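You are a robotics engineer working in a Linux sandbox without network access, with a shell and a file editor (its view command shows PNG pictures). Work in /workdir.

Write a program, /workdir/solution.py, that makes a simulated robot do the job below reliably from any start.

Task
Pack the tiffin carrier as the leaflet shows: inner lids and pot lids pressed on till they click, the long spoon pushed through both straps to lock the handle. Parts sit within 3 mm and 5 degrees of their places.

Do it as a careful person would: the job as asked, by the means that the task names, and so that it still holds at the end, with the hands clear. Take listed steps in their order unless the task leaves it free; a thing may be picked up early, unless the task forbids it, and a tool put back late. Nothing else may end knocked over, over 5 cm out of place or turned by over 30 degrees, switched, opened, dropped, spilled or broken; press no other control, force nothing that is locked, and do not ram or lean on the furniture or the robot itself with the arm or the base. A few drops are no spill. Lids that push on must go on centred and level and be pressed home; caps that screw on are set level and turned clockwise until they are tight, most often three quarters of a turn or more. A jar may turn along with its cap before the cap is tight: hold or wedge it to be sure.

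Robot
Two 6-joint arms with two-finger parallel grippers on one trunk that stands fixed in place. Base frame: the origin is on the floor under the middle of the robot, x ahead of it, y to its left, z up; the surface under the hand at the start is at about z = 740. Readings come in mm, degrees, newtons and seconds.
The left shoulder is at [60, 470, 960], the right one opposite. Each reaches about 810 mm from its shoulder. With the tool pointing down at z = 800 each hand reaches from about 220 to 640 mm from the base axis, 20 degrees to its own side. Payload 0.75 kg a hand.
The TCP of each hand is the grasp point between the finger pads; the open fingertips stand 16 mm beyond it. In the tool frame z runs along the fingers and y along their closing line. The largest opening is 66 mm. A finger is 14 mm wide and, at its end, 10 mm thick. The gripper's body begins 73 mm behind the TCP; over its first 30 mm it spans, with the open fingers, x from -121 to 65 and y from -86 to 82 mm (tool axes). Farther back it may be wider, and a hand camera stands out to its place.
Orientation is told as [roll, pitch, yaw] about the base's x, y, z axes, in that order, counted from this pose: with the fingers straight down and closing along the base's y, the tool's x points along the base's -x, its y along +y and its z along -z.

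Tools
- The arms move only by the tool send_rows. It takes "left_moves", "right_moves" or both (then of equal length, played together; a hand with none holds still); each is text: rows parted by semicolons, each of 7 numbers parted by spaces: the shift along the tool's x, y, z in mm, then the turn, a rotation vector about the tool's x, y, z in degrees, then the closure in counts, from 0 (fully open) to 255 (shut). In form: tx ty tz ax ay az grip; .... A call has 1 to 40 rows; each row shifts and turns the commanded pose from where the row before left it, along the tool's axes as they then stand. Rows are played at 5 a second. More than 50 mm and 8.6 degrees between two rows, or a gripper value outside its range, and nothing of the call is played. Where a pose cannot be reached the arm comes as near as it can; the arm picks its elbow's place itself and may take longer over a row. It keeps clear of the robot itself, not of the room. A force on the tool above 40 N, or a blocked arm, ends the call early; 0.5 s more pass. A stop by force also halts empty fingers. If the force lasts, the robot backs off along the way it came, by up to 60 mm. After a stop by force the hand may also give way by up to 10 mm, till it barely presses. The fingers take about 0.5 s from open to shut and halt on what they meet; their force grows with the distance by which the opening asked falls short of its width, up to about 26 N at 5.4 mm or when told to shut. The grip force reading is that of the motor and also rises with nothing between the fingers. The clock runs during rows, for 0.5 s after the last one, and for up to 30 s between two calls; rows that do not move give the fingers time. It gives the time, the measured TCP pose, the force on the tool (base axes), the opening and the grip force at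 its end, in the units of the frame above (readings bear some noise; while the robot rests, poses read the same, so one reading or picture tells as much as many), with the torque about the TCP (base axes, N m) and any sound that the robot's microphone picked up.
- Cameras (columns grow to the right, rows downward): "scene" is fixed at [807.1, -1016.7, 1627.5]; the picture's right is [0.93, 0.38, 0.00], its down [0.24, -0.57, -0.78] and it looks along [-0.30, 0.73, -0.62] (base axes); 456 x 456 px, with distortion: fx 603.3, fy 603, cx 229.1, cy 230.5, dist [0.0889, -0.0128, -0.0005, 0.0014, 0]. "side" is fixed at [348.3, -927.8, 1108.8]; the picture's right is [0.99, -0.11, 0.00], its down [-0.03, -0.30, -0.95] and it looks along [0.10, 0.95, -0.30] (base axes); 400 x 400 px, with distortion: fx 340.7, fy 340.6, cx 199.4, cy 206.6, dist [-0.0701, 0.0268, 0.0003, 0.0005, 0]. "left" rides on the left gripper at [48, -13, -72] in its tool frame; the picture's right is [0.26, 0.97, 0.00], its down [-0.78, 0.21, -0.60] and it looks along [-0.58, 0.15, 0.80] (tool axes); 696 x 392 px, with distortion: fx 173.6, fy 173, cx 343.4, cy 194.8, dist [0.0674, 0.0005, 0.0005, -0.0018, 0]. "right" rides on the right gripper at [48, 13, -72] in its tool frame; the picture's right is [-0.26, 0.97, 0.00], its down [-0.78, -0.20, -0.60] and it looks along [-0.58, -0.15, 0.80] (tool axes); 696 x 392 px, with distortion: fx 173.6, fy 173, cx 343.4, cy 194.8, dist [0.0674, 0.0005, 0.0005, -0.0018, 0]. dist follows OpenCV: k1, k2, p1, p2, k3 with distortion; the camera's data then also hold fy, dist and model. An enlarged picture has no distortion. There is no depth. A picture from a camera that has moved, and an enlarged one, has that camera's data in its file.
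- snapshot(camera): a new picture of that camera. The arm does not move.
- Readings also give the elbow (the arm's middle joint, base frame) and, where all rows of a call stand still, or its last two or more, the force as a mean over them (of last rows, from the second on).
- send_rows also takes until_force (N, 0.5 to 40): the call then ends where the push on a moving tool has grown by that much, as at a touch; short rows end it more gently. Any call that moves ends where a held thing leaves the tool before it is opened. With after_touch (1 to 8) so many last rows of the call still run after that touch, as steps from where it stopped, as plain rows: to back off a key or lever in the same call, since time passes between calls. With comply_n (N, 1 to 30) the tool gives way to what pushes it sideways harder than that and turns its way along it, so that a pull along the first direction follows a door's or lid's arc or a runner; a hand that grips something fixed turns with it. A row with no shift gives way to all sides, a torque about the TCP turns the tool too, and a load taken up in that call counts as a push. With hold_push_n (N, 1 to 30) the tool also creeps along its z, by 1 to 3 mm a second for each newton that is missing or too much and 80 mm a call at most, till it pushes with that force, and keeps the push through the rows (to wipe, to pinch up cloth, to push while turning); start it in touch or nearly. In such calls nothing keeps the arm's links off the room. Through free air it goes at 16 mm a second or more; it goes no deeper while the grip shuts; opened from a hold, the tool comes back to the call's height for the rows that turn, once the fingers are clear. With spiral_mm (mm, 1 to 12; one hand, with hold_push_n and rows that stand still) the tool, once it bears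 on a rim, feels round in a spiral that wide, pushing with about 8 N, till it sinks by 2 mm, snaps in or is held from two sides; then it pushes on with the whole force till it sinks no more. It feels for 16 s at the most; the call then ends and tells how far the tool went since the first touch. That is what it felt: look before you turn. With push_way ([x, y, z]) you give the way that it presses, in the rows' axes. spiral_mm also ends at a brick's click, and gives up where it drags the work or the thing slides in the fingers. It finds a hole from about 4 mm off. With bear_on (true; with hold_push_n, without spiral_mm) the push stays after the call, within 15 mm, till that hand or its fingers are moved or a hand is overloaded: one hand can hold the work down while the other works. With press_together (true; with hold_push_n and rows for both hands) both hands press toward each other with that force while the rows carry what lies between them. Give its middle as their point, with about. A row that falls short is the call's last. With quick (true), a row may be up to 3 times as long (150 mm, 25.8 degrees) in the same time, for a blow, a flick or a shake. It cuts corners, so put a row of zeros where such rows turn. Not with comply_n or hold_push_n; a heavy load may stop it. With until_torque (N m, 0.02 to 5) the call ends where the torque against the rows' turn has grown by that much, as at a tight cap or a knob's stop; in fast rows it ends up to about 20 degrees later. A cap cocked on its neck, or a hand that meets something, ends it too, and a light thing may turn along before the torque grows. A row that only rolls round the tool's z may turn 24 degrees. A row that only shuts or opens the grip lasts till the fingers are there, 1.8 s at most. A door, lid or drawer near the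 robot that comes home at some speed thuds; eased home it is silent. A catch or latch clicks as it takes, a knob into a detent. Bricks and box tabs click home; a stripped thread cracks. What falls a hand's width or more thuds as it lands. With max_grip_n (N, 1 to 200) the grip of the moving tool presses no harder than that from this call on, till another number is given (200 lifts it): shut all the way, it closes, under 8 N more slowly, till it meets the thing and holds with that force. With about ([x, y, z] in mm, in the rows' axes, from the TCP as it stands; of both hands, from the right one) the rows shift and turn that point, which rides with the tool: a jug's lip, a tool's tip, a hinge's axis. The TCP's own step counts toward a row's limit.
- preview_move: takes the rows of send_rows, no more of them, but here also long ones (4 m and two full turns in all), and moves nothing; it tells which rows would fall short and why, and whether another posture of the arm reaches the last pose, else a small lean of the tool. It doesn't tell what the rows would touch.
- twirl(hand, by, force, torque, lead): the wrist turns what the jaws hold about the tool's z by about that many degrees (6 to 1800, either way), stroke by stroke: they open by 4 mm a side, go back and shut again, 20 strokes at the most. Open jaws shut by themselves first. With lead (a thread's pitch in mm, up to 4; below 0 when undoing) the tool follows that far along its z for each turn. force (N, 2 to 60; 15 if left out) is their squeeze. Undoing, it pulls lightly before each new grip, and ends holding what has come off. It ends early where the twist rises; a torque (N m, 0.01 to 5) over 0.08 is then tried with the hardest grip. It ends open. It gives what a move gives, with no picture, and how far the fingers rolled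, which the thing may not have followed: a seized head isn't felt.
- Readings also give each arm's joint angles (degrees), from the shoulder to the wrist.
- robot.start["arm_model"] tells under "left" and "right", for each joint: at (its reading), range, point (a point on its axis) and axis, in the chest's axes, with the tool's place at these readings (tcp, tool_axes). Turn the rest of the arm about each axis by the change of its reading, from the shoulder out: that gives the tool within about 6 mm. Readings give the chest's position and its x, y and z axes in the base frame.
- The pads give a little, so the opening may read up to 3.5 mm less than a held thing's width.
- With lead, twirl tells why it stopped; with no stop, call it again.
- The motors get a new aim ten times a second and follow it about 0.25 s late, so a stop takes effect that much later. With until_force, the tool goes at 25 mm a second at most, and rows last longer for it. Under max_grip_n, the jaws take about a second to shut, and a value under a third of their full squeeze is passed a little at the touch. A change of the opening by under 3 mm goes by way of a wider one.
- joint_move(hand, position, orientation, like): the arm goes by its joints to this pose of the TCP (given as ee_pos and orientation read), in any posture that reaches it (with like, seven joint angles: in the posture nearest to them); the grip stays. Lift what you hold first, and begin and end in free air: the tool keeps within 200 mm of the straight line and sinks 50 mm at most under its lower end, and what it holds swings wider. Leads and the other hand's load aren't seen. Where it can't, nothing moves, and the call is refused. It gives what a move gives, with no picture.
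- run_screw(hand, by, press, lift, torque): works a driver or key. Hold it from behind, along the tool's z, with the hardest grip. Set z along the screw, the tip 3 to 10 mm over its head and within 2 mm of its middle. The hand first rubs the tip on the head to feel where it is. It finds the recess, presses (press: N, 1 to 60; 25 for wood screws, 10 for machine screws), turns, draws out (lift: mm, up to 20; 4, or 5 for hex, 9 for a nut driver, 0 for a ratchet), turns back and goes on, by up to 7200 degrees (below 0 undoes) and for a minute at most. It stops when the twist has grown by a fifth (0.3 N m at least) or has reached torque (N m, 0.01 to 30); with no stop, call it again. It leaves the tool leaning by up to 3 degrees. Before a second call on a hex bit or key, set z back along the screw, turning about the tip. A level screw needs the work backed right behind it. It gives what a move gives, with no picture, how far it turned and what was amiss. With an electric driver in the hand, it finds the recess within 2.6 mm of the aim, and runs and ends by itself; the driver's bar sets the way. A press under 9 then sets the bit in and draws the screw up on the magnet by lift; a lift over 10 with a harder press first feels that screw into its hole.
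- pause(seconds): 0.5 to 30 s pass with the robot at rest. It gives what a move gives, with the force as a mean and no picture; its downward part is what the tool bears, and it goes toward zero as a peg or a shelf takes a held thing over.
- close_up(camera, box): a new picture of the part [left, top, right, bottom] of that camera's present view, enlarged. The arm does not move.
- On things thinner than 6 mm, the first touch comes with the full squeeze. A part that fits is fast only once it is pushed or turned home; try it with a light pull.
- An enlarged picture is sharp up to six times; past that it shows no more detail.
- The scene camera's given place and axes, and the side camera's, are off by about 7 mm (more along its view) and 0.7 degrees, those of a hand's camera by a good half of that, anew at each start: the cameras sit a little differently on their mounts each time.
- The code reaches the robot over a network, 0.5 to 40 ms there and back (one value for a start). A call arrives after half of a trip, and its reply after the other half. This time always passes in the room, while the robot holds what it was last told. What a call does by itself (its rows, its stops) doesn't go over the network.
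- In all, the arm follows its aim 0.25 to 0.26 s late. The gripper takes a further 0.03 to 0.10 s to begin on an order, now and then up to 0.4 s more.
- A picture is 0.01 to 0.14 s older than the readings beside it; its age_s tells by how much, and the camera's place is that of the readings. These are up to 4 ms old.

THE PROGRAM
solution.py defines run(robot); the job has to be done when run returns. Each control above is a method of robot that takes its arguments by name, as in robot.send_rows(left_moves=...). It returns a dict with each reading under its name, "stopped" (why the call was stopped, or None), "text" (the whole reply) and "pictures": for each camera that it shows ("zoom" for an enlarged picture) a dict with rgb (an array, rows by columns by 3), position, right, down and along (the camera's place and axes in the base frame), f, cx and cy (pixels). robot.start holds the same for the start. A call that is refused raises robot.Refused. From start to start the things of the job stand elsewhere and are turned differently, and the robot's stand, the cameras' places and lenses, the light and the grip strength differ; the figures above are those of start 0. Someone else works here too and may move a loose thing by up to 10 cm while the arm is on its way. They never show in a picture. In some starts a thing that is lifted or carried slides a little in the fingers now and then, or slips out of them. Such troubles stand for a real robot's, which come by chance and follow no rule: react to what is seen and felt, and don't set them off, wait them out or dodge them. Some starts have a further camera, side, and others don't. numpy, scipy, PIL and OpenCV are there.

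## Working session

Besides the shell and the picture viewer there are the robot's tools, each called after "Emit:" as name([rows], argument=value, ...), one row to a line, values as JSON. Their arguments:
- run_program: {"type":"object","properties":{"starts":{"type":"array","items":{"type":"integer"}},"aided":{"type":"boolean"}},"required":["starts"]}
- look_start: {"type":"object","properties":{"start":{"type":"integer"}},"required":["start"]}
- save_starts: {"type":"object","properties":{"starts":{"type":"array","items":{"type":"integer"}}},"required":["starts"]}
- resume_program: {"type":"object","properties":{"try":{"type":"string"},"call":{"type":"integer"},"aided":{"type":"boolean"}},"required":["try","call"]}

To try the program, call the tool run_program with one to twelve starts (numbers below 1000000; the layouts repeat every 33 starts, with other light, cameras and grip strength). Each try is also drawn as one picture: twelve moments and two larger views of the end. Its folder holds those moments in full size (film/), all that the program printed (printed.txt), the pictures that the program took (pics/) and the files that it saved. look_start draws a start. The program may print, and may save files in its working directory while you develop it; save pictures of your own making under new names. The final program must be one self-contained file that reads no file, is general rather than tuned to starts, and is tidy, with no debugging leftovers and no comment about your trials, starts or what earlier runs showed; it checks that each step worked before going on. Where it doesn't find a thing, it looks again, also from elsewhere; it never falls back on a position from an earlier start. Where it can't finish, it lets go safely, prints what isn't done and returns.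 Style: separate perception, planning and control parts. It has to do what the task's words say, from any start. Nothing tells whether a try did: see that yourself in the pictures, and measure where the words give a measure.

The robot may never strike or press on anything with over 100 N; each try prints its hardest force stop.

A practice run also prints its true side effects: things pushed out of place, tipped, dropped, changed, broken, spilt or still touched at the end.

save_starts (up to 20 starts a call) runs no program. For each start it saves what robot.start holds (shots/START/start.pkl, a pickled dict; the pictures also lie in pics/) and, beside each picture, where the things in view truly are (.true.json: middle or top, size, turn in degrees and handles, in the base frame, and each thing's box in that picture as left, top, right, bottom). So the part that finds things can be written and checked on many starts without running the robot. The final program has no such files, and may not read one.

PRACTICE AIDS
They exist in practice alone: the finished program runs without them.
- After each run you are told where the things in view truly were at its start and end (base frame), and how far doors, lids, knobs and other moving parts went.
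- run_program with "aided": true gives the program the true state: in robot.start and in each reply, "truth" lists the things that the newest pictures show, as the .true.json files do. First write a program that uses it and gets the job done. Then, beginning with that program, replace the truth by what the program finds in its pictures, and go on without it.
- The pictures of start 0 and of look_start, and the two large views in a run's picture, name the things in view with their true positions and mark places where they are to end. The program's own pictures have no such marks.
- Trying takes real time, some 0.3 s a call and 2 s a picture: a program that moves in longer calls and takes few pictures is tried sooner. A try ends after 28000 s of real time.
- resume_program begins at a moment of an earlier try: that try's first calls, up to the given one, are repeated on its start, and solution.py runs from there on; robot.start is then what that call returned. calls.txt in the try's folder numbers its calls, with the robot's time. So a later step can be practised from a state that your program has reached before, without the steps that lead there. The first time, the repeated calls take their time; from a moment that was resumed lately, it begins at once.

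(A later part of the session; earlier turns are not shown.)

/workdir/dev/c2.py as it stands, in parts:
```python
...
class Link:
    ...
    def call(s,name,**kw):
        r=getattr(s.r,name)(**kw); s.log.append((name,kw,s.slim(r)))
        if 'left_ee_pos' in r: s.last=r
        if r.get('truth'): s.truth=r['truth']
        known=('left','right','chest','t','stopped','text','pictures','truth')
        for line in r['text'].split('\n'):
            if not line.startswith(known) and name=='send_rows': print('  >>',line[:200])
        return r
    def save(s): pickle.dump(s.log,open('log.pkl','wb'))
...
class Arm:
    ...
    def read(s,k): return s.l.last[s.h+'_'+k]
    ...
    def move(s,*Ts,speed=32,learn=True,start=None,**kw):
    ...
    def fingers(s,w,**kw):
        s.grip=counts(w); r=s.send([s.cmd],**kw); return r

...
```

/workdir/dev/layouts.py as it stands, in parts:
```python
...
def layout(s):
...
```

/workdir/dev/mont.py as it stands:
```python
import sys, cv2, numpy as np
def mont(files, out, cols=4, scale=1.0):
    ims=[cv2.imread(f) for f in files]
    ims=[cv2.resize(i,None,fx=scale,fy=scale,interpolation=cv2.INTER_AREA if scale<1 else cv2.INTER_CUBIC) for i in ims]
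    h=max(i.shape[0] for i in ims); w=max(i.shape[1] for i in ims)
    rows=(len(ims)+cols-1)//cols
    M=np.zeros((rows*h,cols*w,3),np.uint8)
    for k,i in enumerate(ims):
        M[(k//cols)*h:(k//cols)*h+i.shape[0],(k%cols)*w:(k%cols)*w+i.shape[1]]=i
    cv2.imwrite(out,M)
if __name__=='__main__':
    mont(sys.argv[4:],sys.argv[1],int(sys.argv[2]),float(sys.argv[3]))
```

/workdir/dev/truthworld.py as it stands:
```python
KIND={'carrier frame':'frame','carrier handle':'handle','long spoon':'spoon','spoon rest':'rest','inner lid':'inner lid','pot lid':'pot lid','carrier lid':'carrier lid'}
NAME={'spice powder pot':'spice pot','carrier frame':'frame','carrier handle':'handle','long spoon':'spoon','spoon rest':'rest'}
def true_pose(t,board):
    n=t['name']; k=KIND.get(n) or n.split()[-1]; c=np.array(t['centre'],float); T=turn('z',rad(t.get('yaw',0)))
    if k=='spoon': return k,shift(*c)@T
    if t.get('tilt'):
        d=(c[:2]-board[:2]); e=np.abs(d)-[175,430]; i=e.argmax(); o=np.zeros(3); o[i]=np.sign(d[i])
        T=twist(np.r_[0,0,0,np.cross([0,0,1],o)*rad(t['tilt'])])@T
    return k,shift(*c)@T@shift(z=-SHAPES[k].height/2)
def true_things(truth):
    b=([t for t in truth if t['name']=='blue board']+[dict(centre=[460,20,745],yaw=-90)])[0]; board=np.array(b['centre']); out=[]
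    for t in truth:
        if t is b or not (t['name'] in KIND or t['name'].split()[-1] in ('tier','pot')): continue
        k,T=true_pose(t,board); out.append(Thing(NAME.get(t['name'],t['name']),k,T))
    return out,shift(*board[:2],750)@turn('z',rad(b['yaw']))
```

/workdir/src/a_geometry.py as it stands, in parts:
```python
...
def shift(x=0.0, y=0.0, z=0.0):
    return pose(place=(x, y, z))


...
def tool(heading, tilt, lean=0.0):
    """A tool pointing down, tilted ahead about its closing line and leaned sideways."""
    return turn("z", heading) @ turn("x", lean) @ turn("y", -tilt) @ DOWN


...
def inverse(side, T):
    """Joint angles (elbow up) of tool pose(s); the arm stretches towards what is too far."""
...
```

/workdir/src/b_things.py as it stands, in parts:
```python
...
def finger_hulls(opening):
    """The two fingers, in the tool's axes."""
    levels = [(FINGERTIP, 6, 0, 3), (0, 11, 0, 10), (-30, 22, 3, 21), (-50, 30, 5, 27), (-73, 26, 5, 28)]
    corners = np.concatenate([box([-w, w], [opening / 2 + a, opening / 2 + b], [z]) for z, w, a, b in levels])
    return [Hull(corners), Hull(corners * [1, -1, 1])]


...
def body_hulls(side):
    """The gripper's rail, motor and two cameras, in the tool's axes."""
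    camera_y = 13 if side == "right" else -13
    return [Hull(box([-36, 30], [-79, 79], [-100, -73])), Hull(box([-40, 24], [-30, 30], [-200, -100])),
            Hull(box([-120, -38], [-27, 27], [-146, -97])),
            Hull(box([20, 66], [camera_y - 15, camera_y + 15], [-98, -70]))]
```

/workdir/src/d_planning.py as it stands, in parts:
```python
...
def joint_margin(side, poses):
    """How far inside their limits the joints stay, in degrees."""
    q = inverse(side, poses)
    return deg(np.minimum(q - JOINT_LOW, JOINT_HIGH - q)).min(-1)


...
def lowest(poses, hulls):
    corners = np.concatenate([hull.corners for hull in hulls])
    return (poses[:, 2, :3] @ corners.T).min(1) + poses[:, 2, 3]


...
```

View /tmp/m.png

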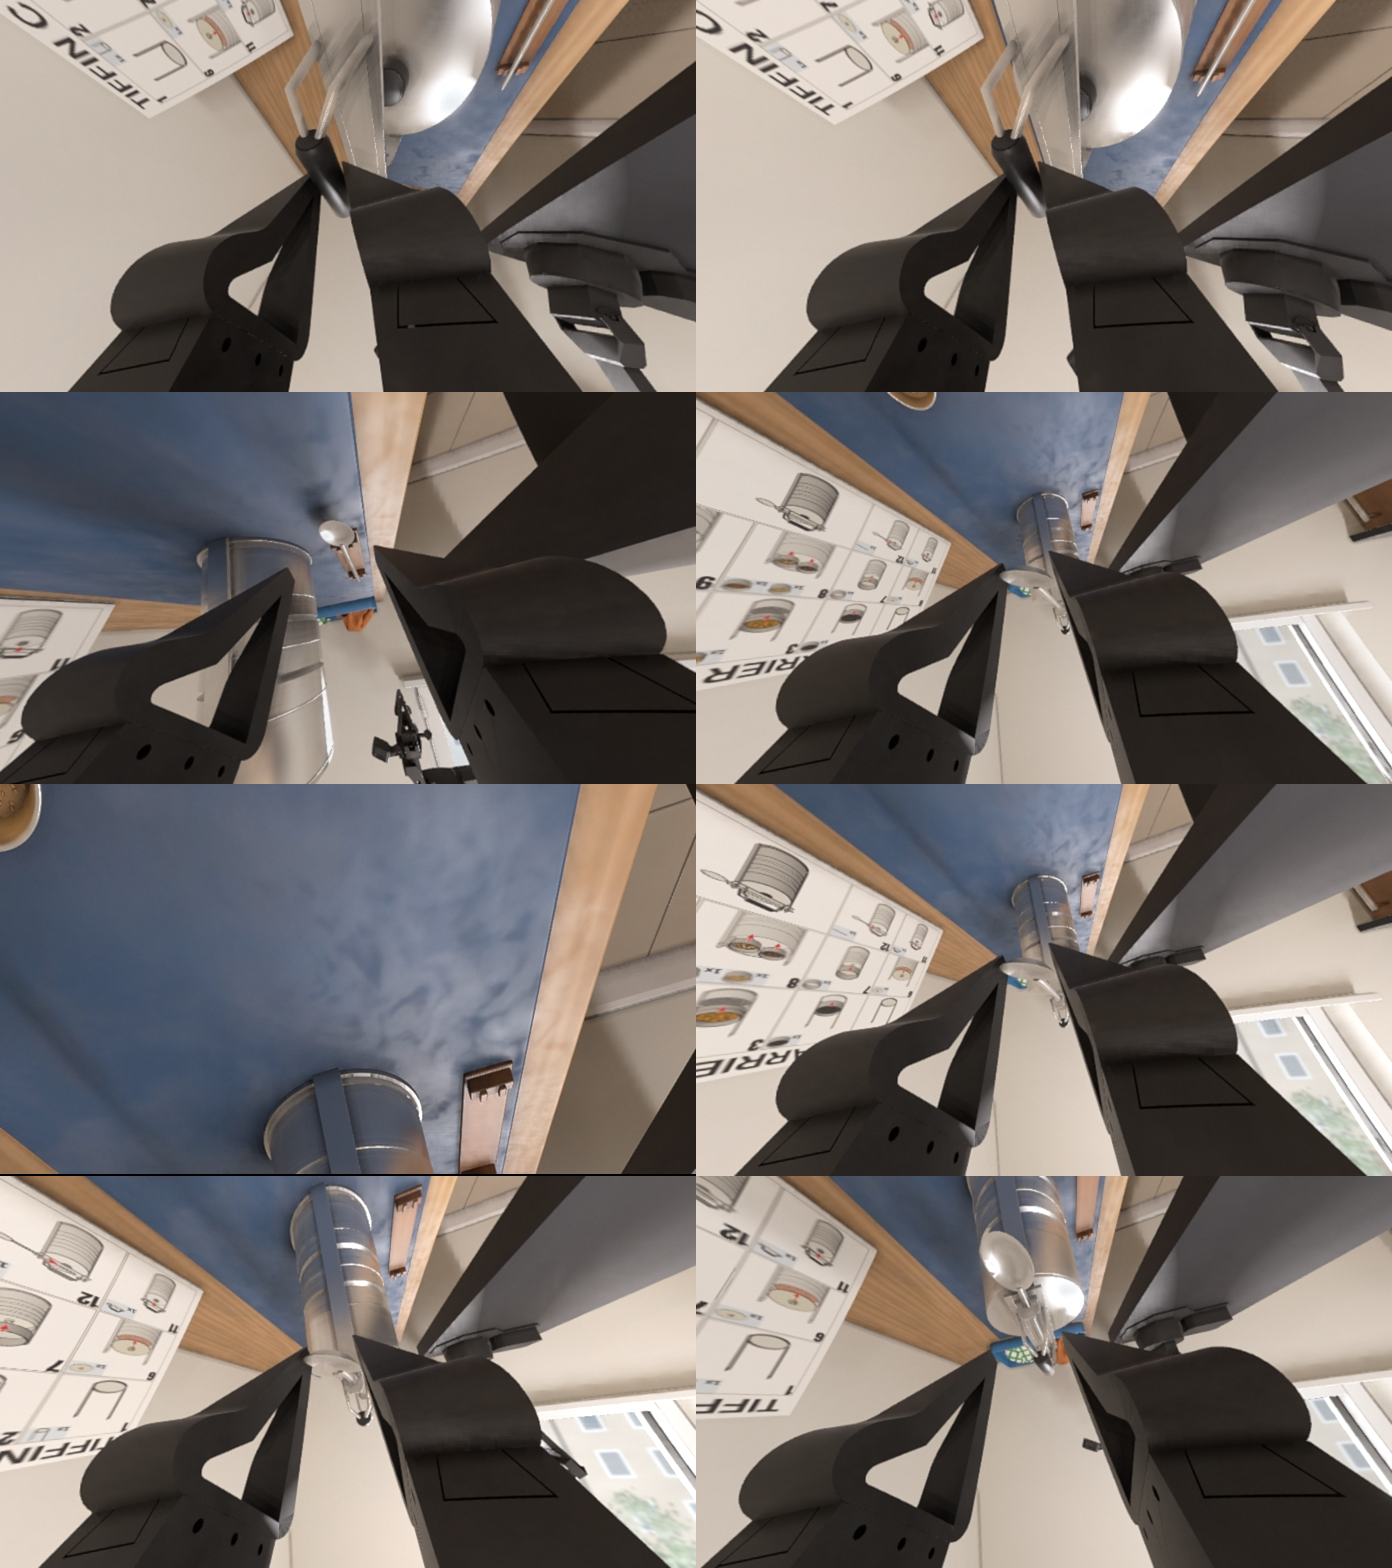

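View /tmp/m2.png

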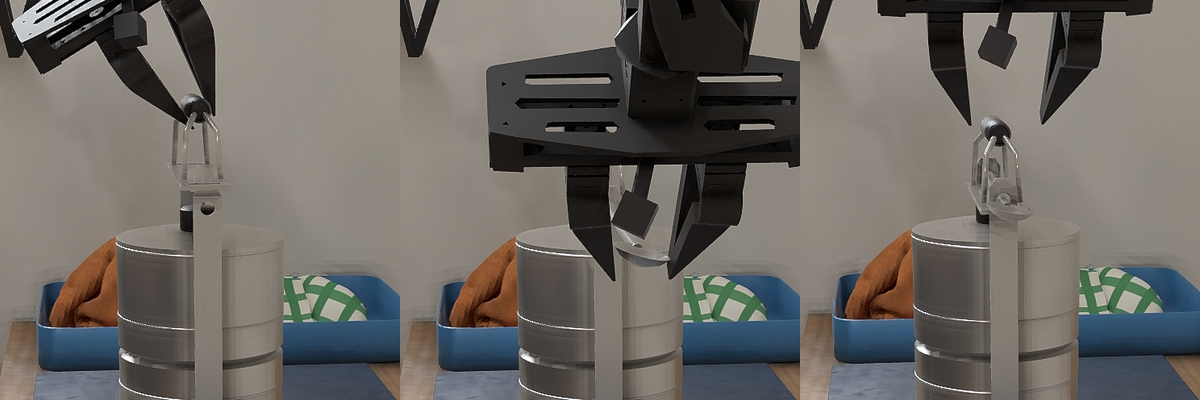

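```bash
cd /workdir
ls runs/010_start0/pics/*.png | xargs -n1 basename | grep -v scene | tr '\n' ' '; cat runs/016_start0/pics/612_zoom.json | head -c 700; echo; cat runs/016_start0/pics/611_right.json | head -c 700
```

```text
000_left.png 000_right.png 000_side.png 009_right.png 019_right.png 023_right.png 032_right.png 049_right.png 051_zoom.png 058_left.png 073_left.png 077_left.png 081_left.png 096_left.png 098_zoom.png 103_left.png 112_left.png 114_left.png 117_left.png 137_left.png 139_zoom.png 144_left.png 156_left.png 159_left.png 167_left.png 183_left.png 185_zoom.png 189_left.png 198_left.png 202_left.png 210_left.png 233_left.png 235_zoom.png 241_right.png 246_right.png 248_right.png 256_right.png 268_right.png 270_zoom.png 273_right.png 281_right.png 285_right.png 289_right.png 305_right.png 307_zoom.png 311_right.png 316_right.png 318_right.png 327_right.png {"position": [406.9, -355.8, 1017.9], "right": [-0.9492, 0.2464, 0.1957], "down": [0.2444, 0.1854, 0.9518], "along": [0.1983, 0.9513, -0.2361], "f": 539.8, "cx": 333.5, "cy": 573.9, "age_s": 0.029}
{"position": [406.8, -355.7, 1017.9], "right": [-0.9492, 0.2463, 0.1957], "down": [0.2443, 0.1853, 0.9518], "along": [0.1982, 0.9513, -0.236], "f": 173.6, "cx": 343.4, "cy": 194.8, "fy": 173.0, "dist": [0.0674, 0.0005, 0.0005, -0.0018, 0], "model": "radial", "age_s": 0.053}
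```

```bash
cd /workdir/runs/010_start0/pics && python /workdir/dev/mont.py /tmp/m.png 3 0.8 058_left.png 077_left.png 081_left.png 096_left.png 114_left.png 117_left.png 159_left.png 167_left.png 183_left.png 248_right.png 256_right.png 268_right.png ../../013_start0/pics/397_right.png ../../013_start0/pics/400_right.png ../../013_start0/pics/417_right.png
```

```text
(no output)
```

View /tmp/m.png

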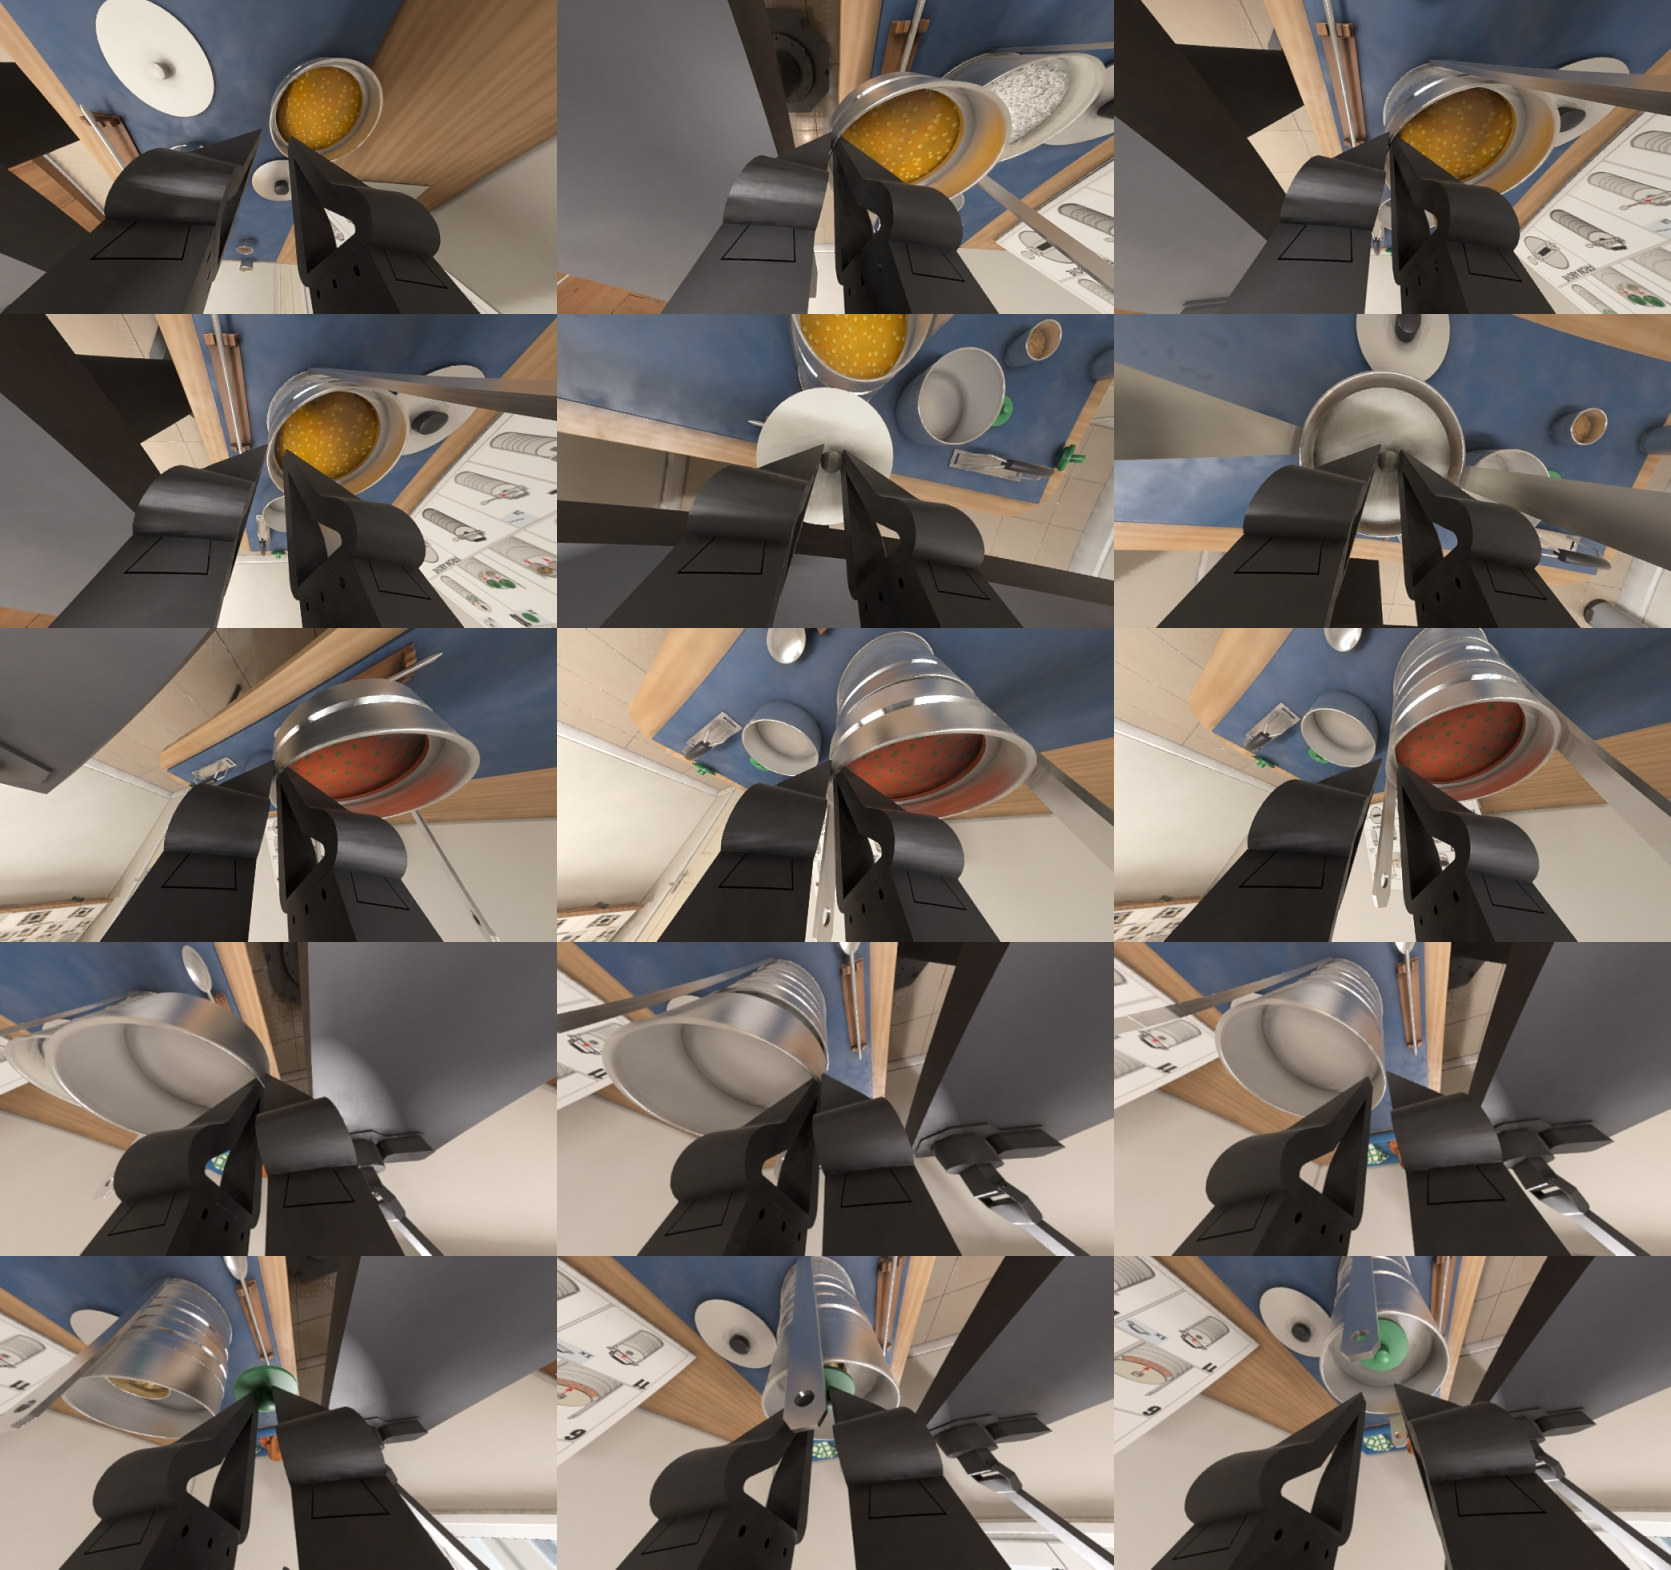

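```bash
cd /workdir && cat > /tmp/t.py <<'E'
import sys,time; sys.path.insert(0,'/workdir/dev')
from layouts import layout
exec(''.join(open(f).read() for f in ['src/a_geometry.py','src/b_things.py','src/d_planning.py','dev/truthworld.py']))
np.set_printoptions(precision=0,suppress=True,linewidth=200)
S=[(300,400,1060,0,10,0),(430,430,1060,75,20,0),(520,330,1060,60,10,-15),(420,170,1060,70,25,0),(330,150,1060,0,25,0),(400,200,1060,-60,0,0),(500,380,1060,-40,0,20),(250,330,1080,20,0,-15)]
for x,y,z,h,t,l in S:
    T=shift(x,-y,z)@tool(rad(h),rad(t),rad(l)); print(deg(inverse('right',T)),joint_margin('right',T).round(),lowest(T[None],body_hulls('right')+finger_hulls(66)))
rel=[]
for s in range(33):
    L=layout(s); b=[t for t in L if t['name']=='blue board'][0]
    if 'guess' in b: continue
    for t in L:
        if t['name'] in KIND or t['name'].split()[-1] in('tier','pot'):
            d=np.array(t['centre'])-b['centre']
            if 'guess' not in t and (abs(d[0])>160 or abs(d[1])>415): rel.append((s,t['name'],d,t.get('tilt')))
for r in rel: print(r)
E
python /tmp/t.py
```

```text
[ 19. -27. 117.  -3.  81.  19.] 37.0 [1043.]
[ -4.  -1.  94.  20.  84. -81.] 34.0 [1043.]
[ 19.  12.  76.  -5.  74. -42.] 40.0 [1034.]
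[ 34.   7.  84.  16.  69. -40.] 48.0 [1043.]
[ 60.   2.  91. -22.  75.  64.] 43.0 [1043.]
[38. 15. 70.  0. 95. 98.] 23.0 [1044.]
[ 5.  7. 83. 14. 76. 44.] 42.0 [1033.]
[ 48. -20. 108. -13.  99.  26.] 19.0 [1055.]
(0, 'rasam tier', array([173., 353.,  32.]), 0)
(0, 'cashew pot', array([  68., -424.,   17.]), 0)
(0, 'pot lid', array([ -83., -435.,   13.]), 32)
(1, 'dal tier', array([197., 149.,  29.]), 8)
(2, 'carrier handle', array([-168., -181.,   32.]), 0)
(4, 'spice powder pot', array([-165., -164.,   17.]), 0)
(4, 'pot lid', array([ -44., -422.,   15.]), 0)
(5, 'dal tier', array([206., 194.,  28.]), 7)
(5, 'cashew pot', array([  23., -439.,   14.]), 24)
(5, 'pot lid', array([ 119., -416.,   15.]), 0)
(7, 'cashew pot', array([   8., -440.,   14.]), 24)
(8, 'cashew pot', array([ 151., -427.,   17.]), 0)
(8, 'pot lid', array([   6., -420.,   15.]), 0)
(10, 'cashew pot', array([  50., -444.,   13.]), 19)
(10, 'carrier handle', array([-172., -293.,   32.]), 0)
(12, 'spice powder pot', array([-188., -191.,   14.]), 20)
(13, 'dal tier', array([167., 141.,  32.]), 0)
(13, 'rasam tier', array([169., 349.,  32.]), 0)
(13, 'spice powder pot', array([-171., -180.,   17.]), 0)
(13, 'pot lid', array([  31., -439.,   12.]), 24)
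(14, 'dal tier', array([183., 175.,  30.]), 10)
(15, 'dal tier', array([164., 155.,  32.]), 0)
(15, 'pot lid', array([  17., -438.,   12.]), 25)
(16, 'dal tier', array([193., 135.,  30.]), 9)
(16, 'rasam tier', array([173., 342.,  32.]), 0)
(16, 'cashew pot', array([ -74., -440.,   14.]), 23)
(17, 'cashew pot', array([ -48., -425.,   17.]), 0)
(19, 'cashew pot', array([ 140., -438.,   15.]), 26)
(19, 'carrier handle', array([-168., -203.,   32.]), 0)
(20, 'rasam tier', array([194., 314.,  29.]), 9)
(20, 'pot lid', array([  45., -418.,   15.]), 0)
(21, 'dal tier', array([171., 151.,  32.]), 0)
(21, 'rasam tier', array([192., 330.,  30.]), 9)
(21, 'pot lid', array([  -3., -441.,   11.]), 21)
(22, 'rasam tier', array([170., 281.,  32.]), 0)
(22, 'pot lid', array([   8., -448.,   10.]), 17)
(23, 'dal tier', array([161., 187.,  32.]), 0)
(24, 'carrier handle', array([-164., -286.,   32.]), 0)
(24, 'pot lid', array([ 100., -437.,   13.]), 27)
(25, 'cashew pot', array([ 127., -423.,   17.]), 0)
(26, 'rasam tier', array([181., 343.,  31.]), 11)
(27, 'carrier handle', array([-203., -271.,   22.]), 0)
(28, 'dal tier', array([166., 203.,  32.]), 0)
(28, 'cashew pot', array([-111., -426.,   17.]), 0)
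(28, 'carrier handle', array([-171., -257.,   32.]), 0)
(29, 'carrier handle', array([-165., -321.,   32.]), 0)
(29, 'pot lid', array([ 130., -426.,   15.]), 0)
(30, 'cashew pot', array([ 119., -418.,   17.]), 0)
(31, 'dal tier', array([210., 159.,  28.]), 7)
(32, 'spice powder pot', array([-166., -163.,   17.]), 0)
(32, 'cashew pot', array([ 132., -426.,   17.]), 0)
```

```bash
cd /workdir && cat > dev/e10.py <<'E'
TH={'left':([0]*6,[0]*3),'right':([0]*6,[0]*3)}
S=[(300,400,1060,0,10,0),(430,430,1060,75,20,0),(520,330,1060,60,10,-15),(420,170,1060,70,25,0),(330,150,1060,0,25,0),(400,200,1060,-60,0,0),(500,380,1060,-40,0,20),(250,330,1080,20,0,-15)]
def run(robot):
    l=Link(robot); arms={h:Arm(l,h) for h in('left','right')}
    try:
        for h,k in(('left',-1),('right',1)):
            a=arms[h]; a.move(shift(z=1075-a.T[2,3])@a.T); a.move(shift(280,-k*450,1080)@tool(0,0))
        for h,k in(('left',-1),('right',1)):
            a=arms[h]; a.grip=255
            for x,y,z,hd,t,ln in S:
                a.move(shift(x,-k*y,z)@tool(rad(k*hd),rad(t),rad(k*ln))); l.call('close_up',camera=h,box=[0,0,696,392])
            a.move(shift(280,-k*450,1080)@tool(0,rad(55)))
            for w in (0,33,66):
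                a.fingers(w); l.call('close_up',camera=h,box=[227,120,459,251])
            l.call('snapshot',camera=h)
            a.move(shift(280,-k*450,1080)@tool(0,0))
        r=l.call('close_up',camera=h,box=[250,0,400,150]); print(r['pictures']['zoom']['rgb'].shape)
        l.call('snapshot',camera='scene')
    finally: l.save()
E
cat src/a_geometry.py src/b_things.py src/d_planning.py dev/truthworld.py dev/c2.py dev/e10.py > solution.py
```

```text
(no output)
```

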